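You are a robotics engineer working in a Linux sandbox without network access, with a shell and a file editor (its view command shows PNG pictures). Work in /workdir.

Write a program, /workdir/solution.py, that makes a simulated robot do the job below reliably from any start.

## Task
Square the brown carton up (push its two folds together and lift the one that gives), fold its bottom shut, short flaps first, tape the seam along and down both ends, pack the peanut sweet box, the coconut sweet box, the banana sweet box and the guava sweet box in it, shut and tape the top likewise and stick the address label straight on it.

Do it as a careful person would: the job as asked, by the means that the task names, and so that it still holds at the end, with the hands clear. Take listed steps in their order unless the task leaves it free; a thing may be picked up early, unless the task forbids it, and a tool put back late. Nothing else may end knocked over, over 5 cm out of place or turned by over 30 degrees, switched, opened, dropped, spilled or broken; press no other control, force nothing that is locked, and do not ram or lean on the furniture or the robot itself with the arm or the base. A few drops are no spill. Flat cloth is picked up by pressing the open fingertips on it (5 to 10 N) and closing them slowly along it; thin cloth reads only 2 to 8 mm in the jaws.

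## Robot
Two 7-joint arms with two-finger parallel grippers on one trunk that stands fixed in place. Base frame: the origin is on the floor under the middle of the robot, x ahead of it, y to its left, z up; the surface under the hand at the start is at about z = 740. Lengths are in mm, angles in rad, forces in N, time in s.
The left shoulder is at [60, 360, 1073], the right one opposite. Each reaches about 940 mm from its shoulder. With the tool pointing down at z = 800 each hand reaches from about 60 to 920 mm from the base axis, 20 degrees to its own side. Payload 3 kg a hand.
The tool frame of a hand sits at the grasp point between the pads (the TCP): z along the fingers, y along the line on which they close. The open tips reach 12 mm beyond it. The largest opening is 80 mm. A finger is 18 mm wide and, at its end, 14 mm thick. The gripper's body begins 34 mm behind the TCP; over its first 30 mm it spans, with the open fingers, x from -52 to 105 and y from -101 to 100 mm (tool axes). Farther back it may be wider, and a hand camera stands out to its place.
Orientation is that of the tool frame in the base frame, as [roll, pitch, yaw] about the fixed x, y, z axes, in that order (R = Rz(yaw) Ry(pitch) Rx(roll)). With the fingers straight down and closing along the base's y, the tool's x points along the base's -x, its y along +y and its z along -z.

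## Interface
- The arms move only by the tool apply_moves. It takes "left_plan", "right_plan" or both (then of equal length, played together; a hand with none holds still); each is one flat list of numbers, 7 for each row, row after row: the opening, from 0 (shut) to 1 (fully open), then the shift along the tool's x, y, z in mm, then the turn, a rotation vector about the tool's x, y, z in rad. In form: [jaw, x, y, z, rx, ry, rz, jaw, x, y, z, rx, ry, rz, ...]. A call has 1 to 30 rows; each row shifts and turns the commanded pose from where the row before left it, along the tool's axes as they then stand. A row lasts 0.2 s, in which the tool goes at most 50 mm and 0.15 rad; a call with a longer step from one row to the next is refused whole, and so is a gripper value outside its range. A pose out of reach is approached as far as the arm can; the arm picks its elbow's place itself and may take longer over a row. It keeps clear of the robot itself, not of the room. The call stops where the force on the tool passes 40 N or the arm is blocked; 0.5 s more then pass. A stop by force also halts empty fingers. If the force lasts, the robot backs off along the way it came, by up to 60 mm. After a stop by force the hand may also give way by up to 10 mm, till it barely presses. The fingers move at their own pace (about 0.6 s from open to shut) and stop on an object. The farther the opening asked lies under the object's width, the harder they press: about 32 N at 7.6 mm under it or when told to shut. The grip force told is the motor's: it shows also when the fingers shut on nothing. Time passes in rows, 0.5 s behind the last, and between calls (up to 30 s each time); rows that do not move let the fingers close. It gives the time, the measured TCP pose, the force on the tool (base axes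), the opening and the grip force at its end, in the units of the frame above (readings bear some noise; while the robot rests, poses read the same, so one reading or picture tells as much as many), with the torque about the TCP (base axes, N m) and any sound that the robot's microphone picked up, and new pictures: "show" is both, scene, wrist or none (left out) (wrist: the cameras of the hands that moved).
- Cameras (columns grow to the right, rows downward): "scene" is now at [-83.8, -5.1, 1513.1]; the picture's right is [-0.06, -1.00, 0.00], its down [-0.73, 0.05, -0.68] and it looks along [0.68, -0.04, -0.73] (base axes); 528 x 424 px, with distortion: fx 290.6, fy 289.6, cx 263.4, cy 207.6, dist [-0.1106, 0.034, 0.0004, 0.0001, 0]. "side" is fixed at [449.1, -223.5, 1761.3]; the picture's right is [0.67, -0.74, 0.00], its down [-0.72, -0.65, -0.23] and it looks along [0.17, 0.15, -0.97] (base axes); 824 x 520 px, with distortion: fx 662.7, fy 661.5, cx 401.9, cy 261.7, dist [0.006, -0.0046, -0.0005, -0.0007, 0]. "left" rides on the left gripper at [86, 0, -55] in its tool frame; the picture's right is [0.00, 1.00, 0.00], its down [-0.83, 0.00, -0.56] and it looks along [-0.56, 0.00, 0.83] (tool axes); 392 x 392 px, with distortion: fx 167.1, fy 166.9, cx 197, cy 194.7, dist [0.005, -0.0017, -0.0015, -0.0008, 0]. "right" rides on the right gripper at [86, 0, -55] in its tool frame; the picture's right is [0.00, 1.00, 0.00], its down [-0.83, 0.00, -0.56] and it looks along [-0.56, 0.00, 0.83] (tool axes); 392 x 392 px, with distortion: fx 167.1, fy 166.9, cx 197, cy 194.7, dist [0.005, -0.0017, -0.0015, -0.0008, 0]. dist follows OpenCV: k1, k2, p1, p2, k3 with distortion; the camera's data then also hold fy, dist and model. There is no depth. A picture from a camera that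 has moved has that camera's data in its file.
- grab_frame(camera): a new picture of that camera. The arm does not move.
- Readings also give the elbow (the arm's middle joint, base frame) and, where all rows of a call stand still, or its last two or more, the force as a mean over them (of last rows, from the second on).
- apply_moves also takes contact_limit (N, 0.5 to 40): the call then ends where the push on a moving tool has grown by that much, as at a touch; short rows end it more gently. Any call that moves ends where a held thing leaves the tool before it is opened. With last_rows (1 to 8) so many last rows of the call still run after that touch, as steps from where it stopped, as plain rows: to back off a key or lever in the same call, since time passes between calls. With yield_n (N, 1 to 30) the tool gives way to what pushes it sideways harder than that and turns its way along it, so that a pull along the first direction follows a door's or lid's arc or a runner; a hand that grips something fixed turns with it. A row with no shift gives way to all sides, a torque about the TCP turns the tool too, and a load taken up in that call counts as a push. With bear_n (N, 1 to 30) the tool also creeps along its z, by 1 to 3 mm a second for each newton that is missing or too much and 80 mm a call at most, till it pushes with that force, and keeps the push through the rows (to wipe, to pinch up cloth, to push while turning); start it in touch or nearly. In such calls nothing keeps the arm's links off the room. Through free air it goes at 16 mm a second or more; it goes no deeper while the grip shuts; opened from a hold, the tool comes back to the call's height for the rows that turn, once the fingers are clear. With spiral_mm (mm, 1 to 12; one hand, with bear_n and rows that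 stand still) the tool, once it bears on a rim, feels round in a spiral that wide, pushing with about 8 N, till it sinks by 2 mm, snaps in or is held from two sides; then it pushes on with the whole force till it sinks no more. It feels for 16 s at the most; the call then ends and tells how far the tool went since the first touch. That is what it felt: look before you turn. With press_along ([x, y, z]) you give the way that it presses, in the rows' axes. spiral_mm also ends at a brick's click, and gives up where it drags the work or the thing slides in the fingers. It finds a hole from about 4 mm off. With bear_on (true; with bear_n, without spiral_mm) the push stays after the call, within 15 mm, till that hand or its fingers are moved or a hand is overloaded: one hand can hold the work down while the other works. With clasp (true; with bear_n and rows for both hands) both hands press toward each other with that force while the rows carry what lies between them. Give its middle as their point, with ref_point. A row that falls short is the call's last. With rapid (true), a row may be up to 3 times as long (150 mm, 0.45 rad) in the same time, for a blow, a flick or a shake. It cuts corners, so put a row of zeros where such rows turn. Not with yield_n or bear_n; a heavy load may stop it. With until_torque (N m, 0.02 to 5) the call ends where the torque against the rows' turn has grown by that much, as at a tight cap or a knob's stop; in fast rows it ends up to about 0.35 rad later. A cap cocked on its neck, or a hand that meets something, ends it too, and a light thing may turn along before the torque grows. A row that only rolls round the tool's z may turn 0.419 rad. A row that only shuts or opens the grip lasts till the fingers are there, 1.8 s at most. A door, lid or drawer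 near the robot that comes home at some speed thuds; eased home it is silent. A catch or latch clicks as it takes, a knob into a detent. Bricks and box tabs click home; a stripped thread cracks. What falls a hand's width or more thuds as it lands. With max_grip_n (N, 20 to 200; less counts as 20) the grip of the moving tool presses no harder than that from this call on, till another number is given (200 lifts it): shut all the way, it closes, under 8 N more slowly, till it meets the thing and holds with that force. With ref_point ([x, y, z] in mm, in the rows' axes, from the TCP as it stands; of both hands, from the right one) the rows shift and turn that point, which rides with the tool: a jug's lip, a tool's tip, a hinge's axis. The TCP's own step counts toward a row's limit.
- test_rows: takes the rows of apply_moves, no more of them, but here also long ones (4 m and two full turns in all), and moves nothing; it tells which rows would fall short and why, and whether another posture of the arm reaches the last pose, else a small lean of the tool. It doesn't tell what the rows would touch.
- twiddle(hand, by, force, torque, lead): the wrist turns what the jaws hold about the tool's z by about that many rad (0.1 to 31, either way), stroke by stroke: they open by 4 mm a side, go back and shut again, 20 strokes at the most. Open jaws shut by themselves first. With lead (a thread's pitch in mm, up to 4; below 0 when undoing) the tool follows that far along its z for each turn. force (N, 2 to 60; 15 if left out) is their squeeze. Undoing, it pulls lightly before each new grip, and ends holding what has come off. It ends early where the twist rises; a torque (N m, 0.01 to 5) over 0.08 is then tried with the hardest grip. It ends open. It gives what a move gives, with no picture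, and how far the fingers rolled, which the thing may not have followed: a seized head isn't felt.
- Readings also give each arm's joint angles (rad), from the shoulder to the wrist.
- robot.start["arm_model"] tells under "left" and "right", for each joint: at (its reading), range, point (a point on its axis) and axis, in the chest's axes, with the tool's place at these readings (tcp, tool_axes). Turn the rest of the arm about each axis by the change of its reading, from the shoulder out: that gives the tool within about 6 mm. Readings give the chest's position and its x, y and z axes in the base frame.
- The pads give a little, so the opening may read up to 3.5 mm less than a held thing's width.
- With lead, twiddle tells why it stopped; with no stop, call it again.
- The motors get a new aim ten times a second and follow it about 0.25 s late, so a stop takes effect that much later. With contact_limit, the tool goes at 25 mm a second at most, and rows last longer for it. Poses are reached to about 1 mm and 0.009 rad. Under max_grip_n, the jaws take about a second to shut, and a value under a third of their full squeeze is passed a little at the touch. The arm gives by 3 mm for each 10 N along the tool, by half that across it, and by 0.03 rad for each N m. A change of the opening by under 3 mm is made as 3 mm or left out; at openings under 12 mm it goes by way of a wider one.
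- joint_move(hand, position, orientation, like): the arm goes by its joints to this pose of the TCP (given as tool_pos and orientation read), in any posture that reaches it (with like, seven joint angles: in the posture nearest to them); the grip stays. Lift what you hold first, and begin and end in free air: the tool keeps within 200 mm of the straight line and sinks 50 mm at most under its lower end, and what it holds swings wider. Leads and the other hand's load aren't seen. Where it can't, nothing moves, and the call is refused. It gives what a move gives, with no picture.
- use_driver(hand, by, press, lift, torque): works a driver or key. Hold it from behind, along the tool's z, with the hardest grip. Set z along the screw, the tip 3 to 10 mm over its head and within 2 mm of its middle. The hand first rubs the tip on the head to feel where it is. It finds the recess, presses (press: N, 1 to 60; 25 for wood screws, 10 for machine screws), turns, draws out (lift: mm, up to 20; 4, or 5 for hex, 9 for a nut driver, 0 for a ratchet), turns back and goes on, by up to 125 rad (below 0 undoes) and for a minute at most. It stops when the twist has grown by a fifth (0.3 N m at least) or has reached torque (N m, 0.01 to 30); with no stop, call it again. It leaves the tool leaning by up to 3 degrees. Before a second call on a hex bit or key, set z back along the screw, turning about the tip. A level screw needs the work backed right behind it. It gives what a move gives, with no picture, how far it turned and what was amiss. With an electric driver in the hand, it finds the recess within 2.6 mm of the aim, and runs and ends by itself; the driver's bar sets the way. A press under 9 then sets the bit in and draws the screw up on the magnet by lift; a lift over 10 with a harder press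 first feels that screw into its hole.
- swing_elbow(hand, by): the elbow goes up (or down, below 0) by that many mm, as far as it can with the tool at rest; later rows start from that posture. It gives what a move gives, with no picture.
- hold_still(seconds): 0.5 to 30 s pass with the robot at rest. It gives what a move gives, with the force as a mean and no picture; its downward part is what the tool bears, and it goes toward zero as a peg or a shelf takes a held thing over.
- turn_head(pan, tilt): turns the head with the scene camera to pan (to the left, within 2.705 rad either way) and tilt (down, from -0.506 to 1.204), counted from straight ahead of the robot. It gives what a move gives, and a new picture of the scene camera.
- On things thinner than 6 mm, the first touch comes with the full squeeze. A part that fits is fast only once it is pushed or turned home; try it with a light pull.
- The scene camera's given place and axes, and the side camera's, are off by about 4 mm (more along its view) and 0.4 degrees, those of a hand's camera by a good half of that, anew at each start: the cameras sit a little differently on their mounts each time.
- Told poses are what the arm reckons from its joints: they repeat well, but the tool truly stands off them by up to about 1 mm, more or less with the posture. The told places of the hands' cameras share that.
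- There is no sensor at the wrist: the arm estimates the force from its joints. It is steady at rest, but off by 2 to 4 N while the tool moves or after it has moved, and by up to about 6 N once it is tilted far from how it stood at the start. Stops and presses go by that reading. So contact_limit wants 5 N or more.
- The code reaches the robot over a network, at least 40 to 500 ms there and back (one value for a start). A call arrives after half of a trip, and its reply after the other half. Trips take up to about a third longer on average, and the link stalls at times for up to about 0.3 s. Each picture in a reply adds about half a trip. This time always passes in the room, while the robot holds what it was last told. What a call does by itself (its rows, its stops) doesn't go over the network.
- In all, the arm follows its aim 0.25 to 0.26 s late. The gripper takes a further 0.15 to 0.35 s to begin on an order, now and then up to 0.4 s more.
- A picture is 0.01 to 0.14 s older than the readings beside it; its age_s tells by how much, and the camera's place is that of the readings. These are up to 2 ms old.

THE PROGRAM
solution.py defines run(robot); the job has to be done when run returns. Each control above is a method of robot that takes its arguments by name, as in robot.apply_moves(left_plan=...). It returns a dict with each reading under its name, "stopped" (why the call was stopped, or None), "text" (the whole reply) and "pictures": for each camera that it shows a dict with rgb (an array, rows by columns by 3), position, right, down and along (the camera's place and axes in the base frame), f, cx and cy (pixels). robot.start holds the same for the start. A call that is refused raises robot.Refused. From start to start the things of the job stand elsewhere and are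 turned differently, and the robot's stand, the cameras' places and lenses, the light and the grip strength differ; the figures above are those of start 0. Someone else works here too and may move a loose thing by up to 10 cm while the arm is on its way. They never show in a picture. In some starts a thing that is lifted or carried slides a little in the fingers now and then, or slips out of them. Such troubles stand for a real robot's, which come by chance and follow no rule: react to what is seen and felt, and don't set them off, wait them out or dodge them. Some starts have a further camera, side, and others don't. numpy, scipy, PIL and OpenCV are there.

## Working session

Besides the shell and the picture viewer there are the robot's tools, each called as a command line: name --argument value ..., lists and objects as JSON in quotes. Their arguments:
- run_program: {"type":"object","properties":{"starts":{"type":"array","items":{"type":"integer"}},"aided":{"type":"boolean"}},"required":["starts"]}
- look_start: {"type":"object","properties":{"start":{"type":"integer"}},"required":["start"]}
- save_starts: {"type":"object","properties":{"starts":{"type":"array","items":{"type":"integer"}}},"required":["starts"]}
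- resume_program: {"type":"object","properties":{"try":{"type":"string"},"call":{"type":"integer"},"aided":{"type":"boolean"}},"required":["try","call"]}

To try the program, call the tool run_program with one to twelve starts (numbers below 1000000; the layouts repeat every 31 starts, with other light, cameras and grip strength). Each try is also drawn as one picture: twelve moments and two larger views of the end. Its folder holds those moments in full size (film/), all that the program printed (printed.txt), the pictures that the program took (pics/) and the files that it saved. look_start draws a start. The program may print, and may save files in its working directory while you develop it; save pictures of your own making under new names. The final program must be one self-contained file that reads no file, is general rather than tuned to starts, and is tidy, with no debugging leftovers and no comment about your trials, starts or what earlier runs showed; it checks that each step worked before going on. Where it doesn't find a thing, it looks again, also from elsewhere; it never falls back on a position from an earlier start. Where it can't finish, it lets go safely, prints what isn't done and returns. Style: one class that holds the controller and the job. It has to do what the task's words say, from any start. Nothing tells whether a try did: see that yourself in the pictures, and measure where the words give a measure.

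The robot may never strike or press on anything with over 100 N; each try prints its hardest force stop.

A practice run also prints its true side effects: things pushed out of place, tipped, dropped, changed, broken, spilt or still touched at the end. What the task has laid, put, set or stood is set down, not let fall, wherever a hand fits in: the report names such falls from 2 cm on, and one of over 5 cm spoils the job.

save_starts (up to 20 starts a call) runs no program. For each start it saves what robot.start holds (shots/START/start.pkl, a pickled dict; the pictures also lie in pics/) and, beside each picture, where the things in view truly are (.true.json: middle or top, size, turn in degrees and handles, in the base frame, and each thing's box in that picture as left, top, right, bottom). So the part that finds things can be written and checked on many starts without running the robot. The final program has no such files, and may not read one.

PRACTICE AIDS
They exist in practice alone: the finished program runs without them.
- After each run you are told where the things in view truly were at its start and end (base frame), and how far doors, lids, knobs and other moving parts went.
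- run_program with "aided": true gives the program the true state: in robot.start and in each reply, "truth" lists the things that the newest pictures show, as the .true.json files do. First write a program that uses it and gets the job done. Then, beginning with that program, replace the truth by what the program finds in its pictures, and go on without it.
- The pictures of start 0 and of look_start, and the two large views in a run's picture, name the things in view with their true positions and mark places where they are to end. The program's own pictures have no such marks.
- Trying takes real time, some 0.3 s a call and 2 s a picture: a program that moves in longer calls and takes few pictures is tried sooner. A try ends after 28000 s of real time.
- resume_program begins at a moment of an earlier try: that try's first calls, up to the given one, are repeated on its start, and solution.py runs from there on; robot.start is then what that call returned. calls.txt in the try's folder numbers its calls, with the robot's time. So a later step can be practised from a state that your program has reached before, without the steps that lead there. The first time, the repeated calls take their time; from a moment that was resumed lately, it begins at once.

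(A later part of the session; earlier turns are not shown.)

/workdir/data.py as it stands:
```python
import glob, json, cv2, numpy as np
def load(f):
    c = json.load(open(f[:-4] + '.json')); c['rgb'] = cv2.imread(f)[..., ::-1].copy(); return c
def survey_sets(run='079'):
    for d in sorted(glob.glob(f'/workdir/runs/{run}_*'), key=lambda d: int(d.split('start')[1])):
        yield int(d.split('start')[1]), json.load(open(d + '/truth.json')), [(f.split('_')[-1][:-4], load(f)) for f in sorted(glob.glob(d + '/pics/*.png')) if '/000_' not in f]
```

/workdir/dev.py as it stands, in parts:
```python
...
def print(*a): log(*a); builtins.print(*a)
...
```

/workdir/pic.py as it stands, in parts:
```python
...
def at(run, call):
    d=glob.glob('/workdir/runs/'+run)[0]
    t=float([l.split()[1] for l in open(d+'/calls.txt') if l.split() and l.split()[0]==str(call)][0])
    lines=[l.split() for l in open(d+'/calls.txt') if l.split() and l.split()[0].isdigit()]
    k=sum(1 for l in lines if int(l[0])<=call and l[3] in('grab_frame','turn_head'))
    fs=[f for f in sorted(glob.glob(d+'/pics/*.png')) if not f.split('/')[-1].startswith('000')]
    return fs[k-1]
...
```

```bash
cd /workdir; cat src/e_flaps.py | tail -n +121; echo ------; cat src/f_late.py src/g_pack.py
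```

```text
        """Sees to it that the gun lies at goal, within this distance and angle, wherever it has come to lie."""
        self.things['carton'] = (level(*self.centre[:2], heading(self.along)), (225, 165, 2 * (self.centre[2] + LID + 60 - TABLE)))
        try:
            for attempt in range(6):
                if np.less(offset(self.find('gun'), goal), play).all():
                    return self.find_carton() if attempt else None
                self.slide_gun(goal)
            raise Trouble('the tape gun does not slide')
        finally:
            self.forget('carton')

    def fetch_gun(self):
        """Makes sure that the gun lies about at its place, and near enough to be taken."""
        self.in_gun = pose(GUN_GRIP, tool(0, np.interp(self.centre[0], [535, 565], [-20, -10])))
        self.bring_gun(self.gun_home, (120, 40))
        gun = self.places['gun']
        missing = 25 - slack('right', gun @ self.in_gun)
        if missing > 0:
            self.bring_gun(shift(gun, (1.2 * missing + 12) * unit((shoulder('right') - gun[:3, 3]) * (1, 1, 0))), (8, 10))
        self.park('right')

    def return_gun(self, play):
        self.bring_gun(self.gun_home, play)
        self.park('right')

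    def gun_way(self):
        """Stands the gun up beside the carton. Its nose stays on the table, or it would droop in the fingers."""
        upright = gun_frame(vec(max(600, self.edge + 50), min(self.centre[1] - 230, -470), 0), -UP, -X)
        rim = ROLLER + vec(*[(ROLLER_RADIUS * cos(a), ROLLER_RADIUS * sin(a), z) for a in range(0, 360, 15) for z in (-29, 27)])
        gun, way = self.places['gun'], []
        for part in np.linspace(0, 1, 10):
            orientation = gun[:3, :3] @ cv2.Rodrigues(part * turn_between(gun, upright))[0]
            roller = (1 - part) * place(gun, ROLLER) + part * place(upright, ROLLER)
            frame = pose(roller - orientation @ ROLLER, orientation)
            rise = TABLE + np.interp(part, [0, 0.1, 0.7, 1], [0, 0.5, 1.5, 8]) - place(frame, rim)[:, 2].min()
            way.append(shift(frame, rise * UP) @ self.in_gun)
        return way

    def take_gun(self):
        """Stands the gun up, sets its roller on the table to learn how far it stands out of the fingers, and lifts it."""
        self.grip_gun(self.in_gun)
        way = self.gun_way()
        self.put_down['right'] = self.put_gun_down
        self.move(right=way[1:], step=20, turn=4)
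        self.in_gun = shift(self.in_gun, (way[-1][2, 3] - 8 - self.press('right', 7, 24)) * X)
        self.nudge('right', (self.centre[2] - TABLE + 88) * UP)
        if self.gun_has_slid():
            raise Trouble('the tape gun has slid in the fingers')

    def gun_has_slid(self):
        """Looks at the handle between the fingers; if it has slid or turned there, notes how it is held now."""
        view, hand, handle = self.view('right'), self.measured('right'), lattice(*corners(*HANDLE)[[0, -1]], 6)

        def held(out, droop, twist):
            return pose(self.in_gun[:3, 3] + out * UP, spin(Y, droop) @ spin(UP, twist) @ self.in_gun[:3, :3])

        def shape(*change):
            points = place(hand @ np.linalg.inv(held(*change)), handle)
            depths = project(view, points)[1]
            return [points[depths > min(16, np.median(depths))]]

        change, match = fit([view], ['handle'], shape, [(0, 0, 0), (12, 8, 0)], (3, 3, 3))
        slid = match > 0.5 and 6 < np.abs(change).max() < 40
        if slid:
            self.in_gun = held(*change)
        return slid

    def put_gun_down(self):
        self.gun_has_slid()
        way = self.gun_way()[::-1]
        over = shift(way[0], (self.centre[2] - TABLE + 80) * UP)
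        self.nudge('right', max(0, self.centre[2] + LID + 30 - self.roller()[2]) * UP, step=20)
        self.move(right=[over, shift(way[0], 25 * UP)])
        self.move(right=way, step=20, turn=4)
        self.put_down.pop('right', None)
        self.release_gun(self.places['gun'])
        self.park('right')

    def roller(self):
        return place(self.target['right'] @ np.linalg.inv(self.in_gun), ROLLER)

    def run_tape(self):
        """Rolls the tape up the far end, along the seam toward the robot and down the near end; tells whether it was heard to run on all three.

        The roller is aimed a few mm inside the card, and less so at the two edges, where it would jam. At the near end
        the gun is tilted as far as the arm allows, so that the push does not twist it in the fingers.
        """
        across, end, wall = np.cross(UP, self.along), HALF_LENGTH + BOARD, HALF_LENGTH + BOARD + 3 - self.bite

        def at(along, up, tilt):
            roller = self.centre + along * self.along + (LID + up) * UP
            return gun_frame(roller, -sin(tilt) * self.along - cos(tilt) * UP, sin(tilt) * UP - cos(tilt) * self.along) @ self.in_gun

        def roll(*stages, step=5):
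            before = self.heard.count('rip')
            self.move(right=[at(*stage) for stage in stages], step=step)
            return self.heard.count('rip') - before

        roll((end + 35, 50, -8), (end + 25, -47, -8), step=30)
        self.heard.clear()
        far = roll((end + 14, -47, -8), (wall, -44, -8), step=3) + roll((wall, 3, -8))
        roll((end + 2, 10, -8), (end - 2, 12, -8), step=3)
        top = roll((end - 12, 9.5, -8), (end - 22, 7.5, -8), (45, 7.5 - self.bite / 2, -8))
        side = touching(tool(heading(-across), 30), self.centre + 58 * across + LID * UP, UP, 80)
        lifted = shift(self.target['left'], 40 * UP)
        self.move(left=[lifted, shift(lifted, 120 * across), (shift(side, 40 * across + 40 * UP), 1.0), shift(side, 8 * UP)])
        self.move(left=shift(side, -9 * UP), step=3)
        top += roll((-30, 7 - self.bite / 2, -18), (-end, 6, -45))
        away = [at(-end - 24, 10, -42), at(-end + 15, 70, -25)]

        def possible(tilt):
            tail = place(at(-end - 24, -40, tilt) @ np.linalg.inv(self.in_gun), corners(*HANDLE)[:4])
            return (box_distance(tail, pose(shoulder('right')), SHOULDER) > 12
                    and self.reachable(right=[at(-end - 16, 0, tilt), at(-end - 24, -40, tilt), *away]))

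        tilt = next(filter(possible, (-66, -62, -58, -54)), -50)
        roll((-end - 12, 6, -50), (-end - 16, -1, tilt), (-end - 14, -9, tilt), step=3)
        whole = 'snap' not in self.heard
        near = roll((-wall - 2, -16, tilt), step=3) + roll((-wall - 2, -40, tilt))
        roll((-end - 22, -40, tilt))
        self.move(right=away, left=[shift(side, 40 * UP), shift(side, 150 * across + 100 * UP)], step=25)
        return whole and far > 0 and top > 6 and near > 0

    def tape(self):
        """Tapes the seam. Once the strip lies, a mishap with the gun is left to the next step."""
        self.fetch_gun()
        self.hold_seam()
        self.take_gun()
        laid, slid = self.run_tape(), self.gun_has_slid()
        self.flaps = [90] * 4
        try:
            self.park('left')
            self.put_gun_down()
        except Trouble:
            self.retreat()
        if slid:
            raise Trouble('the tape gun has slid in the fingers')
        if not laid:
            self.bite = min(self.bite + 2, 3)
            raise Trouble('the tape does not come off the gun')
        self.check_carton([90] * 4)

------
    # ---------------------------------------------------------------- turning over

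    @staticmethod
    def palm(hand, base, quarter, angle, away, clear):
        """The pose in which a hand clasps the carton over base by its long wall, at angle into its first or second quarter turn.

        The fingertips only hold on card while they are nearly square to it.
        """
        start, lean, along, up = ((180, -10, -77, 40), (270, 15, -67, 56))[quarter]
        inward = -SIDE[hand] * Y
        outline = vec(*[(x, 0, z) for x in (-HALF_LENGTH - BOARD, HALF_LENGTH + BOARD) for z in (-LID, LONG_HINGE + FLAP)])
        orientation = spin(Y, start + angle) @ aim(cos(lean) * inward - sin(lean) * UP, UP)
        middle = (clear - (outline @ spin(Y, start + angle).T)[:, 2].min()) * UP
        point = middle + spin(Y, angle) @ (along, 0, up) - inward * (HALF_WIDTH + BOARD + away)
        return base @ pose(point - orientation @ vec(9 * np.sign(lean), 0, 12), orientation)

    def tip_over(self, quarter):
        """Clasps the carton, tips it away from the robot by a quarter turn and sets it straight on its spot."""
        start, goal, press = vec(*self.centre[:2], heading(self.along)), vec(*self.spot, 0), (-5, -8)[quarter]

        def at(hand, angle, away, clear):
            return self.palm(hand, level(*start + (goal - start) * angle / 90), quarter, angle, away, clear)

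        def both(*stages, **options):
            self.move(**{hand: [at(hand, *stage) for stage in stages] for hand in HANDS}, **options)

        self.move(**{hand: (at(hand, 0, 30, 70), 0.44) for hand in HANDS})
        both((0, 14, 20), (0, 10, 0))
        both((0, press, 0), step=3)
        if (self.force('left') - self.force('right'))[1] / 2 < 6:
            raise Trouble('the carton is not between the hands')
        both(*[(angle, press, 10) for angle in range(0, 91, 10)], step=15, turn=5)
        self.centre[:2], self.along, self.flaps = self.spot, X, None
        self.quarters.remove(quarter)
        room = min(self.clearance(at(hand, 90, away, 0), 0.44)[0] for hand in HANDS for away in (press, 12))
        rest = np.clip(8 - room, 0, 10)
        both((90, press, rest), (90, 4, rest), step=3)
        both((90, 12, rest), (90, 14, 25), (90, 30, 70))

    def turn_over(self):
        while self.quarters:
            self.tip_over(self.quarters[0])
        self.park(*HANDS)
        self.centre[2] = TABLE + LID
        self.check_carton([0] * 4)

    # ---------------------------------------------------------------- the sweet boxes

    def grasp(self, name, box, pitches, things=None):
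        """The best way to take a box by its long sides with the hand at one of these pitches."""
        length, width, height = SWEETS[name]
        found = []
        for yaw, pitch, play in product(wrist_yaw('left', heading(box[:3, 0]) + vec(0, 180)), pitches, (22, 14)):
            along, jaw = np.sign(pitch) * (10 - length / 2) if abs(pitch) > 20 else -7, (width + play) / 80
            frame = pose(box[:3, 3] + spin(UP, yaw) @ vec(along, 0, height / 2 + 1), tool(yaw, pitch))
            room = min(self.clearance(shift(frame, rise * UP), jaw, [name], things)[0] for rise in (0, 20, 45, 70, 100, 140))
            room = min(room, slack('left', frame) + 3, 190 + yaw, 95 - yaw)
            merit = min(room, 12) + play / 10 - abs(yaw + 60) / 100 - abs(pitch) / 10
            found.append((merit, SimpleNamespace(room=room, frame=frame, jaw=jaw, pitch=pitch)))
        return max(found, key=first)[1]

    def later_room(self, name, box):
        """The clearance with which a box at this place can be taken once the open carton stands at its spot."""
        gone = ('flat', *list(SWEETS)[:list(SWEETS).index(name)])
        things = {other: thing for other, thing in self.things.items() if other not in gone}
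        return self.grasp(name, box, [PACKING_PITCH[name]], {**parts_of('carton', level(*self.spot, 0)), **things}).room

    def free_sweet(self, name):
        top = place(self.places[name], SWEETS[name][2] / 2 * UP)
        self.pull_clear('left', name, top, lambda box: self.grasp(name, box, ASIDE_PITCHES).room)

    def take_sweet(self, name, pitches, make_room):
        """Picks a box up with the left hand and gives the hand's pitch."""
        for _ in range(4):
            grasp = self.grasp(name, self.find(name), pitches)
            if grasp.room >= 5:
                break
            make_room(name)
        else:
            raise Trouble(f'the {name} sweet box cannot be picked up')
        self.move(left=self.way_to('left', shift(grasp.frame, 70 * UP), grasp.jaw), spare=[name])
        self.confirm(name, 'left')
        self.move(left=grasp.frame, step=8, spare=[name], contact_limit=TOUCH)
        self.confirm(name, 'left')
        if abs(self.grip('left', 0, max_grip_n=20, spare=[name]) + 1 - SWEETS[name][1]) > 4:
            raise Trouble(f'the {name} sweet box is not between the fingers')
        self.forget(name)
        self.put_down['left'] = partial(self.set_down, name, self.places[name], grasp)
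        self.nudge('left', 110 * UP)
        return grasp.pitch

    def set_down(self, name, box, grasp):
        """Sets the held box on the table."""
        self.move(left=self.way_to('left', shift(grasp.frame, 60 * UP), height=1000 if 'carton' in self.things else 880), spare=PARTS['carton'])
        self.move(left=grasp.frame, step=8)
        self.put_down.pop('left', None)
        self.grip('left', grasp.jaw)
        self.nudge('left', 80 * UP)
        self.note_place(name, box)

    def free_place(self, name, pitch):
        """The nearest place that the carton does not need and from which a box can easily be taken again."""
        now = self.places[name]
        places = [level(x, y, yaw, now[2, 3]) for x in np.arange(self.edge + 60, 850, 25)
                  for y in np.arange(-150, self.left_edge - 65, 25) for yaw in (0, -45, -90, -135)]
        places = [frame for frame in places if box_distance(self.needed, frame, SWEETS[name]) > 25]
        places.sort(key=lambda frame: np.linalg.norm(frame[:3, 3] - now[:3, 3]))
        for gap in (36, 24, 14):
            for frame in places:
                if self.room_for(name, frame) > gap and min(self.grasp(name, frame, [pitch]).room, self.later_room(name, frame)) > gap / 2:
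                    return frame
        raise Trouble(f'there is no free place for the {name} sweet box')

    def set_aside(self, name):
        pitch = self.take_sweet(name, ASIDE_PITCHES, self.free_sweet)
        goal = self.free_place(name, pitch)
        self.set_down(name, goal, self.grasp(name, goal, [pitch]))

    def clear_boxes(self, names):
        """Sets the boxes aside that are in the carton's way or would be hard to take later, the one that is easiest to take first."""
        self.park('right')
        while names:
            name = max(names, key=lambda name: self.grasp(name, self.places[name], ASIDE_PITCHES).room)
            names.remove(name)
            self.set_aside(name)
        self.park('left')

    def put_sweet(self, name, end, base):
        """Lowers the held box into the far (end 1) or near (end -1) half of the carton, onto the height base."""
        width, height = SWEETS[name][1:]
        tilted = PACKING_PITCH[name] < 0
        orientation = tool(heading(end * self.along), 6 if tilted else 0)

        def at(out, z):
            return pose(vec(*(self.centre + end * out * self.along)[:2], z), orientation)

        out, low = (55, TABLE + 61) if tilted else (45, base + height - 4)
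        self.move(left=self.way_to('left', at(40, 990)))
        self.move(left=[at(40, 930), at(40, 862), at(out, 838)], step=12, spare=PARTS['carton'])
        self.move(left=at(out, low), step=5, spare=PARTS['carton'])
        self.put_down.pop('left')
        self.grip('left', (width + 12) / 80, spare=PARTS['carton'])
        self.move(left=[at(out, 838), at(40, 862)], step=15, spare=PARTS['carton'])
        self.move(left=at(40, 1020), spare=PARTS['carton'])

    def lies_inside(self, name, end, base):
        """Tells, looking in from above, whether a box lies in its half of the carton."""
        view = self.look_at('left', vec(*(self.centre + end * 45 * self.along)[:2], base), 300)
        shape = box_shape((*SWEETS[name][:2], 0), base + SWEETS[name][2])
        starts = [(*(self.centre + end * out * self.along)[:2], heading(self.along)) for out in (25, 45, 60)]
        (x, y, _), match = fit([view], [name, BANDS[name]], shape, starts, (6, 6, 6))
        return match > 0.2 and box_distance(vec(x, y, TABLE + 50), *self.things['carton']) < -10

    def pack(self, name):
        """Adds a box to one of two piles. The lower ones are held tilted, so that they reach down to the floor."""
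        index = list(SWEETS).index(name)
        end, base = (-1) ** index, TABLE + 2 * BOARD + (list(SWEETS.values())[index - 2][2] if index > 1 else 0)
        self.things.update(self.carton_parts())
        self.needed = footprint(self.things['carton'][0], 260, 300)
        if name in self.things or not self.lies_inside(name, end, base):
            self.take_sweet(name, [PACKING_PITCH[name]], self.set_aside)
            self.find_carton('right')
            self.things.update(self.carton_parts())
            self.put_sweet(name, end, base)
            if not self.lies_inside(name, end, base):
                raise Trouble(f'the {name} sweet box is not seen in the carton')
        self.forget('carton')
        if self.loose == [name]:
            self.park('left')
            self.find_carton()
        self.loose.remove(name)
```

```bash
cd /workdir; cat src/d_square.py src/h_label.py src/y_run.py src/z_tail.py
```

```text
    # ---------------------------------------------------------------- squaring the carton up

    def room(self, points, spare=(*SWEETS, 'flat')):
        """How far the points stay from the things on the table, but for those named in spare."""
        return min(box_distance(points, *box) for name, box in self.things.items() if name not in spare)

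    def room_for(self, name, frame):
        """How far a thing at this place stays from the others and from the table's edges."""
        return min(frame[0, 3] - self.edge - 10, self.left_edge - frame[1, 3] - 15, self.room(place(frame, outline_of(name)), names_of(name)))

    def in_the_way(self, points):
        return [name for name in self.loose if box_distance(points, self.places[name], SWEETS[name]) < 8]

    def choose_spots(self):
        """Settles where the carton stands and where it is squared up: in reach, and with few boxes in the way."""
        def merit(points, spare_reach, cleared=()):
            return min(self.room(points), spare_reach, 20) - 4 * len(set(self.in_the_way(points)) - set(cleared))

        def low(frame):
            points = place(frame, self.hand_points)
            return points[points[:, 2] < TABLE + FEEDER[2] + 20]

        def standing(x, y):
            palms = [low(self.palm(hand, level(x, y, 0), quarter, angle, away, 8 * (angle > 0))) for hand in HANDS
                     for quarter in (0, 1) for angle in (0, 30, 60, 90) for away in (-5, 14)]
            points = np.vstack([footprint(level(x, y, 0), 240, 190), footprint(level(x, y, 0), 190, 250), *palms])
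            return merit(points, 815 - np.hypot(x - 5, y - 360)) - abs(x - np.clip(self.edge + 110, 560, 620)) / 20, (x, y), points

        def lying(x, y):
            flat = level(x, y, -90)
            _, left, right, opened = self.squaring_poses(flat)
            pairs = [(left(-118, 1), right(270, 4)), *map(opened, (35, 42, 50, 58, 65, 95))]
            poses = [entry for pair in pairs for entry in zip(HANDS, pair)] + [('left', shift(pairs[-1][0], 25 * Y))]
            tube = vec(x, y + HALF_WIDTH - CARRY)
            stops = [tube, np.maximum(tube, (575, -260)), self.spot]
            points = np.vstack([footprint(shift(flat, -10 * Y), 440, 260), *[low(frame) for _, frame in poses],
                                *[footprint(level(*at, 0), 260, 240) for a, b in zip(stops, stops[1:]) for at in np.linspace(a, b, 3)]])
            effort = np.linalg.norm(flat[:2, 3] - self.places['flat'][:2, 3]) / 50 + 6 * (x < 560)
            return merit(points, min(slack(*entry) for entry in poses), self.in_the_way(standing_points)) - effort, flat, stops[1], points

        least = max(505, self.edge + 85)
        _, self.spot, standing_points = max((standing(x, y) for x in least + np.arange(0, 61, 15) for y in range(-270, -59, 15)), key=first)
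        xs = np.arange(max(440, self.edge + 85), max(600, self.edge + 161), 25)
        _, self.flat_spot, self.tube_spot, points = max((lying(x, y) for x in xs for y in range(-380, -119, 20)), key=first)
        self.reserved = np.vstack([points, standing_points])

    def sliding_way(self, start, goal, room):
        """A short way of frames along which a thing slides from start to goal; room tells how freely it passes a way."""
        yaw, turn = heading(start[:3, 0]), wrap(heading(goal[:3, 0]) - heading(start[:3, 0]))
        ends = vec((*start[:2, 3], yaw), (*goal[:2, 3], yaw + turn))

        def frames(stops):
            return [level(*numbers, start[2, 3]) for a, b in zip(stops, stops[1:])
                    for numbers in np.linspace(a, b, int(np.abs((b - a) / (20, 20, 6)).max()) + 2)[1:]]

        middle = ends.mean(0)
        vias = [(x, y) for x in middle[0] + np.arange(-120, 121, 40) for y in middle[1] + np.arange(-120, 121, 40) if x > self.edge + 50]
        stops = [[ends[0], vec(*via, yaw + a * turn), vec(*via, yaw + b * turn), ends[1]]
                 for via in vias for a, b in ((0, 1), (0, 0), (1, 1), (0.5, 0.5))]
        return [start, *max(map(frames, [ends, *stops]), key=lambda way: min(room(way), 15) - len(way) / 5)]

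    def drag(self, hand, name, way, touch, jaw, force):
        """Presses the fingertips on a thing, in the pose touch, and slides it along the table by the frames of way."""
        self.move(**{hand: self.way_to(hand, shift(touch, 60 * UP), jaw)})
        self.move(**{hand: shift(touch, 7 * UP)}, step=8, spare=names_of(name), contact_limit=TOUCH)
        if name in self.things:
            self.confirm(name, hand, play=10 if name in SWEETS else 30)
        self.press(hand, force, 18, names_of(name))
        touch = np.linalg.inv(way[0]) @ self.target[hand]
        self.bear(hand, [frame @ touch for frame in way[1:]], step=8, turn=4, spare=names_of(name))
        self.nudge(hand, 80 * UP, spare=names_of(name))
        if name in self.things:
            self.note_place(name, way[-1])

    def drag_carton(self, name, way, height):
        """Drags the flat carton or the lying tube. It lags behind the fingers, so they turn a little farther."""
        turn = wrap(heading(way[-1][:3, 0]) - heading(way[0][:3, 0]))
        touch = pose(way[0][:3, 3] + (height + 12) * UP, tool(-turn / 2 - abs(turn) / 4))
        self.drag('right', name, [*way, way[-1] @ pose((0, 0, 0), spin(UP, 0.08 * turn + np.clip(0.6 * turn, -4, 4)))], touch, 1.0, 12)

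    def pull_clear(self, hand, name, top, grasp_room):
        """Presses on the point top of a thing that is hemmed in or far off and slides it to where grasp_room is enough."""
        def ease(frame, rises=(0, 60, 120)):
            return min(*[self.clearance(shift(frame, rise * UP), 0.2, names_of(name))[0] - 4 for rise in rises], slack(hand, frame))

        thing, outward = self.places[name], heading(top - shoulder(hand))
        touch = max((touching(tool(outward + turn, pitch), top + thing[:3, :3] @ (x, y, 0), UP, 16)
                     for x, y in ((0, 0), (0, 12), (0, -12), (22, 0), (-22, 0)) for pitch in (0, 10) for turn in sorted(range(-90, 91, 15), key=abs)),
                    key=lambda frame: min(ease(frame), 10))
        room, free = self.room_for(name, thing) - 1, ease(touch) - 1
        for margin, distance, direction in product((10, 6), range(20, 200, 15), range(0, 360, 12)):
            stages = np.linspace(0, distance * spin(UP, direction) @ X, distance // 12 + 1)
            if (all(self.room_for(name, shift(thing, by)) > min(room, margin - 4) and ease(shift(touch, by), [0]) > min(free, margin - 6)
                    for by in stages[::-1]) and grasp_room(shift(thing, stages[-1])) > margin):
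                return self.drag(hand, name, [shift(thing, by) for by in stages], touch, 0.2, 7 if name in SWEETS else 12)
        raise Trouble(f'there is no room to take the {name}')

    def lay_flat(self):
        """Slides the flat carton to where it is squared, with its bottom flaps toward the robot."""
        outline = lattice(vec(-184, -127, 5), vec(184, 127, 5.1), 30)
        outline = outline[(np.abs(outline[:, :2]) == (184, 127)).any(1) & (outline[:, 2] == 5)]
        for _ in range(8):
            flat = self.find('flat')
            way = self.sliding_way(flat, self.flat_spot, lambda frames: self.room(sweep(frames, outline)))
            swept = np.vstack([self.reserved, *[footprint(frame, 370, 260) for frame in way[2::2]]])
            self.needed = np.vstack([swept, footprint(flat, 370, 260)])
            awkward = [name for name in SWEETS if name in self.in_the_way(swept) or self.later_room(name, self.places[name]) < 5]
            if awkward:
                self.clear_boxes(awkward)
            elif np.less(offset(flat, self.flat_spot), (12, 4)).all():
                self.forget('flat')
                return flat
            else:
                self.drag_carton('flat', way, 10)
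        raise Trouble('the flat carton does not slide')

    def squaring_poses(self, flat, sag=0.0):
        """Functions that give the hands' poses for squaring up the flat carton, in the frame of its lower long wall.

        The left fingertips, which hang lower than aimed by sag, skim the table.
        """
        frame, yaw, wall = shift(flat, -HALF_WIDTH * flat[:3, 0]), heading(flat[:3, 0]), 2 * HALF_WIDTH

        def left(x, z, pitch=0.0):
            orientation = tool(yaw, pitch)
            return pose(place(frame, (x, 0, z + sag + 18 * sin(pitch))) - orientation @ (-9, 0, 12), orientation)

        def right(x, z, tilt=15, finger=HOOK):
            orientation = spin(frame[:3, 0], -tilt) @ tool(yaw + 135)
            return pose(place(frame, (x, 20 if finger is HOOK else -36, z)) - orientation @ finger, orientation)

        def opened(angle):
            """Both hands with the short walls at angle; the left one keeps its body off the rising wall."""
            squeeze, carry = np.interp(angle, [10, 25, 40], [14, 1, 0]), np.interp(angle, [25, 65], [0, CARRY])
            pitch = np.interp(angle, [35, 65], [0, 22])
            body = place(np.linalg.inv(frame) @ left(-HALF_LENGTH, 1, pitch), self.hand_points)
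            body = body[body[:, 2] < wall]
            depth = ((body[:, 0] + HALF_LENGTH) * sin(angle) - (body[:, 2] - BOARD) * cos(angle) + BOARD).max() / sin(angle)
            return (left(-HALF_LENGTH - max(0, depth) * (angle > 45) + squeeze + carry, np.interp(angle, [15, 25, 45], [2, 4, 6]), pitch),
                    right(HALF_LENGTH + wall * cos(angle) + BOARD * sin(angle) - squeeze + carry, max(4, wall * sin(angle) - 5)))

        return frame, left, right, opened

    def square_up(self):
        """Pushes the folds together, lifts the right one, and bends the open tube past square so that it stays."""
        flat = self.lay_flat()
        frame, left, right, _ = self.squaring_poses(flat)
        self.move(left=self.way_to('left', left(-115, 30), 0.75), right=self.way_to('right', right(267, 30), 1.0))
        self.move(left=left(-115, 6), right=right(267, 6), step=5, contact_limit=TOUCH)
        self.confirm('flat', *HANDS)
        _, left, right, opened = self.squaring_poses(flat, self.press('left', 8, 12) - left(-115, 0)[2, 3])

        def both(angles, step):
            lefts, rights = zip(*map(opened, angles))
            self.move(left=list(lefts), right=list(rights), step=step)

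        def squeeze():
            return (self.force('right') - self.force('left')) @ frame[:3, 0] / 2

        self.move(left=[left(-115, 2), left(-91, 2)], right=[right(267, 4), right(241, 4)], step=3)
        if squeeze() < 16:
            raise Trouble('the folds are not between the fingers')
        self.move(right=[opened(5)[1], opened(10)[1]], step=2)
        both((15, 20, 25), 4)
        both((30, 35, 40), 8)
        if squeeze() > 14:
            raise Trouble('the carton does not open')
        both(range(45, 96, 5), 8)
        self.bend_tube(frame, right)

    def bend_tube(self, frame, right):
        """Takes the open tube over with one fingertip on its top, leans it far past square and lets it come back."""
        x, wall = place(np.linalg.inv(frame) @ self.target['right'], THUMB)[0], 2 * HALF_WIDTH

        def top(angle, lead, depth):
            return right(x + wall * (cos(angle) - cos(92)) - lead, 2 * BOARD + wall * sin(angle) - depth, -4, THUMB)

        self.move(right=right(x, 151.5, 8, THUMB), step=3, turn=3)
        self.move(left=[shift(self.target['left'], -out * frame[:3, 0] + up * UP) for out, up in ((15, 0), (60, 60), (160, 200))])
        self.move(right=right(x, 152, -4, THUMB), turn=4)
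        self.move(right=[top(a, np.interp(a, [90, 105], [0, 4]), np.interp(a, [100, 134], [5, 1])) for a in np.linspace(92, 134, 8)], step=16)
        self.wait(20)
        self.move(right=[top(angle, 0, 0) for angle in np.linspace(134, 88, 8)] + [top(88, 0, -40)], step=16)
        self.centre, self.along = place(frame, (CARRY, 0, HALF_WIDTH + BOARD)), frame[:3, 0]
        _, yaw, (angle,) = self.fit_carton(HANDS, (tube_shape, heading(self.along), [85]))
        self.along = spin(UP, yaw) @ X
        if abs(angle - 90) > 20:
            raise Trouble('the carton does not stay square')

    @staticmethod
    def pinch(frame, hinge, inward):
        """The pose in which the right hand pinches a long flap; hinge and the way toward it are given in frame."""
        return frame @ pose(hinge - 66 * inward, aim(cos(25) * inward + sin(25) * X, cos(25) * X - sin(25) * inward))

    def upright_pinch(self, x, y, yaw, rise=0):
        """The pose in which the right hand holds the standing tube, whose heading is counted from 180."""
        return self.pinch(level(x, y, 180 + yaw, TABLE + LONG_HINGE + FLAP + rise), vec(10, HALF_WIDTH + BOARD / 2, LONG_HINGE), -UP)

    def take_flap(self, way):
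        self.move(right=way[:-2])
        self.move(right=way[-2:], step=20)
        if not 2.5 < self.grip('right', 0, max_grip_n=200) < 6:
            raise Trouble('the flap is not between the fingers')

    def carry_tube(self, yaw):
        """Turns the hanging tube from this heading and stands it on its spot."""
        start, goal = vec(*self.centre[:2], yaw), vec(*self.spot, 0)
        self.move(right=[self.upright_pinch(*numbers, 20) for numbers in np.linspace(start, goal, 4)[1:]], step=20, turn=5)
        self.centre[:2], self.along = self.spot, X
        self.move(right=self.upright_pinch(*goal, 5), step=4)
        self.grip('right', 0.5)
        self.move(right=self.target['right'] @ pose((0, 0, -70)))

    def tip_up(self, yaw, angle):
        """Takes the lying tube by its upper bottom flap and stands it up, or slides it to where the hand can do so."""
        tube = level(*self.centre[:2], yaw, TABLE + HALF_WIDTH + BOARD)
        grasp = self.pinch(tube, vec(HALF_WIDTH * cos(angle), -LONG_HINGE, HALF_WIDTH * sin(angle) + 1.5), cos(22) * Y - sin(22) * UP)
        ready = shift(grasp, -28 * tube[:3, 1])
        approach = [*self.way_to('right', shift(ready, 45 * UP), 1.0), ready, grasp]
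        tipping = [shift(turn_about(grasp, tube[:3, 3], -tube[:3, 0], turn), np.interp(turn, [0, 15, 45], [0, 45, 75]) * UP)
                   for turn in (5, 10, 15, 30, 45, 60, 70)]
        if self.reachable(right=approach + tipping):
            self.take_flap(approach)
            self.move(right=tipping, step=15, turn=4)
            self.carry_tube(yaw + 180)
        else:
            way = self.sliding_way(tube, level(*self.tube_spot, -90, tube[2, 3]), lambda frames: 15)
            self.drag_carton('tube', way, BOARD - HALF_WIDTH + 2 * HALF_WIDTH * sin(angle))
            self.centre[:2], self.along, self.tube_spot = self.tube_spot, -Y, self.tube_spot + 15

    def stand_up(self):
        """Stands the tube on its top flaps at its spot, its length pointing ahead."""
        height = TABLE + LONG_HINGE + FLAP
        for _ in range(6):
            yaw = heading(self.along)
            standing, yaw, angles = self.fit_carton(HANDS, (tube_shape, wrap(yaw + 90, 180) - 90, [85]), (carton_shape(height), yaw, []))
            self.along = spin(UP, yaw) @ X
            if standing and np.linalg.norm(self.centre[:2] - self.spot) < 18 and abs(wrap(yaw, 180)) < 4:
                self.centre[2], self.along, self.flaps = height, spin(UP, wrap(yaw, 180)) @ X, [0] * 4
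                return
            self.park(*HANDS)
            if standing:
                yaw = wrap(yaw - 45, 180) + 45
                grasp = self.upright_pinch(*self.centre[:2], yaw)
                self.take_flap([*self.way_to('right', grasp @ pose((0, 0, -70)), 0.7, 1080), grasp @ pose((0, 0, -40)), grasp])
                self.nudge('right', 20 * UP, step=5)
                self.carry_tube(yaw)
            else:
                self.tip_up(yaw, angles[0])
        raise Trouble('the carton does not stand on its spot')

    # ---------------------------------------------------------------- the label

    def slide_carton(self, goal):
        """Slides the shut carton with the right hand."""
        self.park('left')
        self.drag_carton('carton', [level(*at, heading(self.along), self.centre[2]) for at in np.linspace(self.centre[:2], goal, 6)], LID)
        self.centre = vec(*goal, self.centre[2])
        self.find_carton('right')

    def label_pinch(self):
        """The pose in which the left hand takes the label, and the label's direction; the carton is slid out of that hand's way."""
        def free(x, y, margin):
            frame = level(x, y, heading(self.along), self.centre[2])
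            return min(box_distance(swept, frame, SHUT), self.room(place(frame, lattice(*corners(SHUT)[[0, -1]]))), x - self.edge - 45) > margin

        for _ in range(4):
            label = self.find('label')
            orientation = aim(cos(35) * label[:3, 0] - sin(35) * UP, label[:3, 1])
            pinch = pose(place(label, (13 - LABEL[0] / 2, 0, 2)) - 12 * orientation[:, 2], orientation)
            swept = sweep([pinch, shift(pinch, -30 * label[:3, 0]), pinch @ pose((0, 0, -90))], self.hand_points)
            if free(*self.centre[:2], 6):
                return pinch, label[:3, 0]
            goals = (self.centre[:2] + distance * vec(cos(angle), sin(angle)) for distance in range(10, 220, 10) for angle in range(270, 89, -30))
            self.slide_carton(next((goal for goal in goals if free(*goal, 16)), self.centre[:2] - (0, 60)))
            self.park('right')
        raise Trouble('there is no room to take the label')

    def take_label(self):
        """Pinches the end of the label that stands over the feeder's edge and draws it off."""
        pinch, ahead = self.label_pinch()
        del self.things['label']
        self.move(left=self.way_to('left', shift(pinch, 10 * UP - 30 * ahead), 0.3, 950))
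        self.confirm('label', 'left')
        self.move(left=[shift(pinch, -25 * ahead), pinch], step=5, spare=['feeder'], contact_limit=TOUCH)
        self.confirm('label', 'left')
        if not 0.15 < self.grip('left', 0, max_grip_n=200) < 1.5:
            raise Trouble('the label is not between the fingers')
        self.move(left=pinch @ pose((0, 0, -90)), step=5, spare=['feeder'])
        self.nudge('left', 130 * UP)

    def lay_label(self):
        """Lays the label beside the seam, free end first."""
        self.take_label()
        if np.linalg.norm(self.centre[:2] - self.spot) > 45:
            self.slide_carton(self.spot)
        else:
            self.find_carton('right')
        across = np.cross(UP, self.along)
        orientation = aim(cos(38) * self.along - sin(38) * UP, across)

        def at(angle, back=0):
            tips = self.centre + 38 * across + (40 - back - 87 * cos(angle)) * self.along + (LID + 87 * sin(angle)) * UP
            return pose(tips - 12 * orientation[:, 2], orientation)

        self.move(left=[shift(at(45), 80 * UP), shift(at(45), 15 * UP)])
        self.move(left=[at(angle) for angle in (45, 35, 25, 15, 11)], step=4)
        self.grip('left', 0.12)
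        self.move(left=shift(at(11, 30), 8 * UP), step=3)
        self.nudge('left', 100 * UP)
        self.find_stuck_label()

    def find_stuck_label(self):
        """The frame of the label on the carton."""
        top = self.centre + LID * UP
        starts = [(*top[:2] + (x, y), heading(self.along)) for x in (-30, 0, 30) for y in (0, 38)]
        (x, y, yaw), match = fit([self.look_at('left', top, 260)], ['white'], box_shape((*LABEL, 0), top[2]), starts, (6, 6, 4))
        if match < 0.3:
            raise Trouble('the label is not seen on the carton')
        return level(x, y, yaw, top[2])

    def press_label(self):
        """Dabs the label on from end to end."""
        self.find_carton()
        self.park('right')
        label = self.find_stuck_label()
        dabs = [touching(tool(heading(label[:3, 0]), 5), place(label, (along, 0, 0)), UP, 24) for along in (40, 20, 0, -20, -40)]
        self.move(left=[(shift(dabs[0], 70 * UP), 0.3), shift(dabs[0], 12 * UP)])
        for dab in dabs:
            self.move(left=[shift(dab, 8 * UP), shift(dab, -5 * UP), None, None, shift(dab, 8 * UP)], step=4)
        skew = wrap(heading(self.find_stuck_label()[:3, 0]) - heading(self.along), 180)
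        self.park('left')
        if abs(skew) > 8:
            print(f'The label sits askew by {abs(skew):.0f} degrees.')

    # ---------------------------------------------------------------- the job

    def steps(self):
        def shut(side, play):
            return [(f'fold the short {side} flaps', self.fold_short_flaps), (f'fold the long {side} flaps', self.fold_long_flaps),
                    (f'tape the {side}', self.tape), ('put the tape gun back', partial(self.return_gun, play))]

        return [('find the things', self.survey), ('square the carton up', self.square_up), ('stand it up', self.stand_up),
                ('spread the bottom flaps', self.spread_flaps), *shut('bottom', (120, 40)),
                ('turn the carton over', self.turn_over), ('spread the top flaps', self.spread_flaps),
                *[(f'pack the {name} sweet box', partial(self.pack, name)) for name in SWEETS], *shut('top', (20, 10)),
                ('lay the label on', self.lay_label), ('press the label on', self.press_label)]

    def persist(self, step):
        """Tries a step until it works, backing off and looking again after each trouble; gives the last trouble if it never does."""
        trouble = None
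        for _ in range(TRIES):
            try:
                if trouble and self.flaps:
                    self.find_carton()
                step()
                return None
            except (Trouble, self.robot.Refused) as error:
                trouble = error
                self.retreat()
        return trouble

    def run(self):
        steps = self.steps()
        for index, (_, step) in enumerate(steps):
            trouble = self.persist(step)
            if trouble:
                print(f'Not done ({trouble}):', ', '.join(words for words, _ in steps[index:]))
                return
        print('The carton is packed, taped and labelled.')


def run(robot):
    CartonPacker(robot).run()
```

```bash
cd /workdir; cat dev.py; echo -----; cat aid.py | head -60; echo -----; cat exp/full.py; echo -----; cat off.py; echo ----; cat pic.py; echo ----; cat rep.sh; ls runs | tail -15
```

```text
import pickle, os, base64, sys, builtins
np.set_printoptions(suppress=True, precision=1, linewidth=220)
CK = None
LAST = {}
NOW = SimpleNamespace(s=None, step='', brief=[], fit=None)
def log(*a, **k):
    with open('out.txt', 'a') as f: builtins.print(*a, **k, file=f)
def print(*a): log(*a); builtins.print(*a)
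def where(skip=('move', 'nudge', 'grip', 'both', 'roll', '_move', '__init__', '_fit', '<listcomp>', 'fold')):
    f = sys._getframe(1); out = []
    while f and len(out) < 2:
        if f.f_code.co_name not in skip: out.append(f'{f.f_code.co_name}:{f.f_lineno}')
        f = f.f_back
    return '<'.join(out)
class Trouble(Exception):
    def __init__(e, text):
        super().__init__(text); s = NOW.s
        short = text.replace('; the commanded pose is now the measured one', '').replace('(the readings are from after the stop)', '').replace('\n', ' ')
        log('TROUBLE', s.robot.n, where(), short)
        for h in HANDS: log('   ', h, s.measured(h)[:3, 3], s.reading[h + '_joint angles'])
        NOW.brief.append(f'[{NOW.step} #{s.robot.n} {where().split("<")[0]} {short[:75]}]')
        s.checkpoint(f'trouble{len(NOW.brief)}')
class Count:
    def __init__(s, r, n): s._r, s.n, s.start, s.Refused = r, n, r.start, r.Refused
    def __getattr__(s, k):
        f = getattr(s._r, k)
        def g(**kw):
            s.n += 1
            try: return f(**kw)
            except s.Refused as e:
                log('REFUSED', k, e); NOW.brief.append(f'[{NOW.step} refused {k} {str(e)[:60]}]'); raise
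        return g
_plain_fit = fit
def _fit(views, names, shape, starts, steps, margin=35):
    found, match = _plain_fit(views, names, shape, starts, steps, margin); NOW.fit = found, match
    w = where()
    if w.startswith('confirm'): log(f'  #{NOW.s.robot.n} {w} {names[0]} {found - starts[0]} {match:.2f}')
    elif not w.startswith(('calibrate', 'recognise')): log(f'  #{NOW.s.robot.n} {w} {names[0]} {found} {match:.2f}')
    return found, match
fit = _fit
class Dev(CartonPacker):
    truth = {}
    def carton_views(s, hands):
        s.truth = {}
        return super().carton_views(hands)
    def move(s, left=None, right=None, **k):
        n = len(s.all_heard)
        try: super().move(left, right, **k)
        finally:
            hs = [h for h, w in zip(HANDS, (left, right)) if w is not None]
            with open('moves.txt', 'a') as f:
                f.write(f"{s.robot.n} t={s.reading['t']:.0f} {where()} " + ' '.join(f"{h[0]}{np.int32(s.measured(h)[:3, 3])} F{s.force(h)} g{s.gap(h)}" for h in hs) + ' ' + ' '.join(s.all_heard[n:]) + '\n')
    all_heard = []
    def take(s, o):
        t = o.get('truth')
        if o.get('heard'): s.all_heard += [w.strip() for w in str(o['heard']).split(',')]
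        if t:
            s.truth = dict(s.truth)
            for k in (t['things'] if isinstance(t, dict) else t):
                s.truth[k['name']] = k; n = k['name']
                if 'centre' in k and (n.endswith('box') or n in ('red tape gun', 'label feeder', 'brown carton')):
                    c = np.array(k['centre']); old = LAST.setdefault(n, (c, 0)); LAST[n] = (c, o.get('t'))
                    if np.linalg.norm(c - old[0]) > 12 and c[2] < 800: log(f"  MOVED {n} {old[0]}@{old[1]} -> {c}@{o.get('t')} yaw {k['yaw']} tilt {k.get('tilt')}")
        with open('log.txt', 'a') as f:
            f.write(f"{s.robot.n} t={o.get('t')} " + ' | '.join(f"{h[0]} {o.get(h + '_tool_pos')} F{o.get(h + '_contact_force')} g{o.get(h + '_finger_gap')} q{o.get(h + '_joint angles')}" for h in HANDS) + f" {o.get('heard') or ''} {o.get('stopped') or ''}\n")
        return super().take(o)
    def true_carton(s):
        t = {n[13:]: v for n, v in s.truth.items() if n.startswith('brown carton')}
        w = [v['now'] if 'back' not in n else 180 - v['now'] for n, v in t.items() if n.endswith('wall')]
        th = np.mean(w) if w else 90; e = vec(cos(th), 0, sin(th)); n = vec(-sin(th), 0, cos(th))
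        mid = {'front': vec(0, 0, -1.75), 'back': 150 * e + vec(0, 0, 1.75), 'left': vec(-105, 0, 0) + 75 * e + 1.75 * n, 'right': vec(105, 0, 0) + 75 * e - 1.75 * n}
        A = []; B = []
        for k, v in t.items():
            p = k.split()
            if k == '': A.append(mid['front']); B.append(v['centre'])
            elif p[-1] == 'wall': A.append(mid[p[0]]); B.append(v['centre'])
            elif p[-1] == 'flap': A.append(mid[p[0]] + vec(0, (51 if p[0] in ('front', 'back') else 47) * (1 if p[1] == 'top' else -1), 0)); B.append(v['pivot'])
        if len(A) < 3: return None, th, ''
        A = np.array(A) - 75 * e; B = np.array(B, float)
        R = Rotation.align_vectors(B - B.mean(0), A - A.mean(0))[0].as_matrix(); c = B.mean(0) - R @ A.mean(0)
        sh = lambda n: ''.join(w[0] if w not in ('back', 'bottom') else {'back': 'k', 'bottom': 'B'}[w] for w in n.split()[:2])
        return pose(c, np.c_[R[:, 0], -R[:, 2], R[:, 1]]), th, ' '.join(f"{sh(n)}={v['now']:.0f}" for n, v in sorted(t.items()) if n.endswith('flap'))
    def fit_carton(s, *a):
        r = super().fit_carton(*a)
        K, th, fl = s.true_carton() if s.truth else (None, 0, '')
        if K is not None: log(f'      err {s.centre - K[:3, 3]} {wrap(r[1] - heading(K[:3, 0]), 180):.1f} th={th:.0f} {fl}')
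        return r
    def recognise(s, name, views, *a):
        ok = super().recognise(name, views, *a)
        t = s.truth.get({'gun': 'red tape gun', 'label': 'address label'}.get(name, name + ' sweet box')); f = s.places.get(name, np.eye(4))
        log(f'  #{s.robot.n} see', name, ok, '%.2f' % NOW.fit[1], f[:2, 3], '%.1f' % heading(f[:3, 0]), 'err %s %.1f' % (f[:2, 3] - t['centre'][:2], wrap(heading(f[:3, 0]) - t['yaw'], 90)) if t else '')
        return ok
    def choose_spots(s):
        super().choose_spots(); log('spots', s.flat_spot[:2, 3], vec(*s.spot), 'edge', s.edge, s.in_the_way(s.reserved))
    def gun_note(s, tag):
        s.truth = {}; s.picture('right'); t = s.truth.get('red tape gun')
        if not t: return
        G = np.linalg.inv(s.measured('right') @ np.linalg.inv(s.in_gun)); c, h = place(G, t['centre']), place(G, t['handles'][0])
        log(f'  #{s.robot.n} gun', tag, 'in_gun', s.in_gun[:3, 3], 'centre', c, 'handle', h, 'droop %.1f' % np.degrees(np.arctan2(h[2] - c[2], c[0] - h[0])), s.reading['right_grip_force'])
    def take_gun(s):
        super().take_gun()
        if AIDED: s.gun_note('up')
    def run_tape(s):
        n = len(s.all_heard); ok = super().run_tape(); log('  tape', ok, ''.join(w[0] for w in s.all_heard[n:]))
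        if AIDED: s.gun_note('after')
        return ok
    def lies_inside(s, *a):
        s.truth = {}; ok = super().lies_inside(*a)
        if s.truth: log('   ', [(n[:3], np.round(np.array(t['centre']) - s.centre * [1, 1, 0]).tolist(), t['yaw'], t.get('tilt')) for n, t in s.truth.items() if 'sweet' in n and np.linalg.norm(np.array(t['centre']) - s.centre) < 150])
        return ok
    def checkpoint(s, name):
        d = {k: v for k, v in s.__dict__.items() if k not in ('robot', 'reading', 'ck', 'truth', 'put_down', 'all_heard')}
        s.ck[name] = pickle.loads(pickle.dumps((s.robot.n, d)))
        pickle.dump(s.ck, open('ck.pkl', 'wb'))
    def named_steps(s):
        names = [getattr(f, '__name__', None) or (f.args[0] if f.func.__name__ == 'pack' else f.func.__name__) for _, f in s.steps()]
        return [(n + '2' * (n in names[:i]), f) for i, (n, (_, f)) in enumerate(zip(names, s.steps()))]
    def play(s, steps):
        for name, step in steps:
            NOW.step = name; s.checkpoint(name)
            log('STEP', name, 'call', s.robot.n, 't', round(s.reading['t']))
            if s.persist(step): return print(*NOW.brief[-7:], 'FAILED', name)
        s.checkpoint('end'); print(*NOW.brief[-7:], 'DONE')
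def boot(robot):
    global AIDED
    n, d = pickle.loads(base64.b64decode(CK)) if CK else (0, {})
    s = Dev(Count(robot, n)); s.__dict__.update(d); s.ck = {}; NOW.s = s; AIDED = 'truth' in robot.start
    if d and 'back' not in d: s.back = min(d['things']['poster'][0][0, 3] - 72.5, s.edge + 520)
    return s
-----
-----

def run(robot):
    s = boot(robot); todo = s.named_steps(); names = [n for n, _ in todo]
    if RESUME_TROUBLE():
        s.retreat()
        if s.flaps: s.find_carton()
    s.play(todo[names.index(FROM) if FROM else 0:names.index(UNTIL) + 1 if UNTIL else None])
def RESUME_TROUBLE(): return CKNAME.startswith('trouble')
-----
"""offline access to the perception: exec(open('off.py').read())"""
import glob, json, re, sys, time
exec(''.join(open(f).read() for f in sorted(glob.glob('/workdir/src/*.py'))))
np.set_printoptions(suppress=True, precision=1, linewidth=200)
import data, kin
class Off(CartonPacker):
    def __init__(s):
        s.reading = {}; s.hand_points = np.vstack([lattice(*p) for p in HAND_PARTS]); s.greys = {}; s.edge = 500.; s.things = {}; s.mounts = {h: [] for h in HANDS}; s.places = {}; s.loose = list(SWEETS)
    def picture(s, cam): return s.pic
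    def see(s, cam, pic, frames=None, gaps=None, elbows=None):
        s.pic = pic
        for h in HANDS:
            T = (frames or {}).get(h, pose((380, 560 * SIDE[h], 1100), tool()))
            if h == cam:
                R = vec(pic['right'], pic['down'], pic['along']).T @ vec((0, 1, 0), (-.826, 0, -.563), (-.563, 0, .826)); T = pose(pic['position'] - R @ vec(86, 0, -55), R)
            s.reading.update({h + '_tool_pos': T[:3, 3], h + '_orientation': Rotation.from_matrix(T[:3, :3]).as_euler('xyz'), h + '_finger_gap': (gaps or {}).get(h, 80), h + '_elbow': (elbows or {}).get(h, (0, 420 * SIDE[h], 1400))})
        v = s.view(cam); v.pic = pic; return v
def show(v, shapes=(), k=2, ev=None):
    p = v.pic; lens = vec((p['f'], 0, p['cx']), (0, p['fy'], p['cy']), (0, 0, 1))
    im = cv2.undistort(p['rgb'], lens, vec(*p['dist']))[..., ::-1] if ev is None else np.uint8(np.dstack([(evidence(v, ev) + 1) * 110] * 3))
    im = cv2.resize(np.uint8(im * (0.6 + 0.4 * v.seen[..., None])), None, fx=k, fy=k, interpolation=cv2.INTER_CUBIC)
    for sh in shapes:
        for part in sh: cv2.polylines(im, [cv2.convexHull(np.int32((project(v, part)[0] + .5) * k * 16 - 8))], True, (0, 255, 0), 1, cv2.LINE_AA, 4)
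    return im

import pickle
def off(run, ck=None):
    d = glob.glob('/workdir/runs/' + run)[0]; c = pickle.load(open(d + '/ck.pkl', 'rb')); o = Off(); o.__dict__.update(c[ck or list(c)[-1]][1]); o.dir = d
    o.shot = lambda n, **k: (lambda f: o.see(f.split('_')[-1][:-4], data.load(f), **k))(glob.glob(f'{d}/pics/{n:03d}_*.png')[0])
    return o
----
"""pic.py run call [call..]: picture files taken by these calls"""
import sys,glob,json,re
def at(run, call):
    d=glob.glob('/workdir/runs/'+run)[0]
    t=float([l.split()[1] for l in open(d+'/calls.txt') if l.split() and l.split()[0]==str(call)][0])
    lines=[l.split() for l in open(d+'/calls.txt') if l.split() and l.split()[0].isdigit()]
    k=sum(1 for l in lines if int(l[0])<=call and l[3] in('grab_frame','turn_head'))
    fs=[f for f in sorted(glob.glob(d+'/pics/*.png')) if not f.split('/')[-1].startswith('000')]
    return fs[k-1]
if __name__=='__main__': print(*[at(sys.argv[1],int(c)) for c in sys.argv[2:]])
----
#!/bin/bash
# rep.sh RUN : brief report of a batch
for d in /workdir/runs/$1_*; do echo "== ${d##*/} $(grep -h '^spots' $d/out.txt | cut -c1-60) $(grep -h '  tape' $d/out.txt | tr -d '\n') $(tail -1 $d/out.txt | grep -o -E 'DONE|FAILED.*')"; grep -h -E "TROUBLE|REFUSED" $d/out.txt | sed 's/stopped in row/row/; s/the force on the tool passed its limit/force/' | cut -c1-150 | head -${2:-4}; done
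101_start99
102_start107
103_start109
104_start110
104_start111
104_start112
104_start113
104_start114
104_start115
104_start116
104_start117
104_start118
104_start119
104_start120
104_start121
```

```bash
cd /workdir; grep -h -A1 "lies_inside" runs/104_start11[08]/out.txt | cut -c1-260; python3 - <<'E'
exec(open('pic.py').read().split("if __name__")[0])
print(at('104_start110',771), at('104_start118',499))
E
```

```text
  #700 lies_inside:1471<lies_inside:1724 peanut [ 621.3 -191.9   -3.4] 0.99
    [('pea', [54.0, -5.0, 766.0], -3.0, 0)]
--
  #733 lies_inside:1471<lies_inside:1724 coconut [ 518.5 -199.6   -1.3] 0.70
    [('pea', [53.0, -3.0, 766.0], -3.0, 0), ('coc', [-52.0, -9.0, 764.0], -1.0, 0)]
--
  #771 lies_inside:1471<lies_inside:1724 banana [ 617.8 -181.8   -1.8] 0.60
    [('pea', [56.0, -4.0, 766.0], -3.0, 0), ('coc', [-49.0, -10.0, 764.0], -1.0, 0)]
--
  #804 lies_inside:1471<lies_inside:1724 guava [ 517.8 -190.9   -0. ] 0.95
    [('pea', [54.0, -5.0, 766.0], -3.0, 0), ('coc', [-51.0, -11.0, 764.0], -1.0, 0), ('gua', [-50.0, -2.0, 799.0], -180.0, 0)]
--
  #397 lies_inside:1471<lies_inside:1724 peanut [ 599.5 -160.4  -91.5] 0.97
    [('pea', [56.0, 2.0, 766.0], -178.0, 0)]
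--
  #459 lies_inside:1471<lies_inside:1724 coconut [ 507.6 -194.5    1.4] 0.85
    [('pea', [55.0, 2.0, 766.0], -179.0, 0), ('coc', [-55.0, -7.0, 764.0], -179.0, 0)]
--
  #499 lies_inside:1471<lies_inside:1724 banana [ 612.3 -178.5   -6.8] 0.43
    [('pea', [56.0, 4.0, 766.0], -179.0, 0), ('coc', [-54.0, -5.0, 764.0], -179.0, 0)]
--
  #532 lies_inside:1471<lies_inside:1724 guava [ 509.  -184.2   -0.7] 0.97
    [('pea', [55.0, 1.0, 766.0], -179.0, 0), ('coc', [-56.0, -8.0, 764.0], -179.0, 0), ('gua', [-53.0, -2.0, 799.0], 0.0, 0)]
/workdir/runs/104_start110/pics/735_right.png /workdir/runs/104_start118/pics/543_left.png
```

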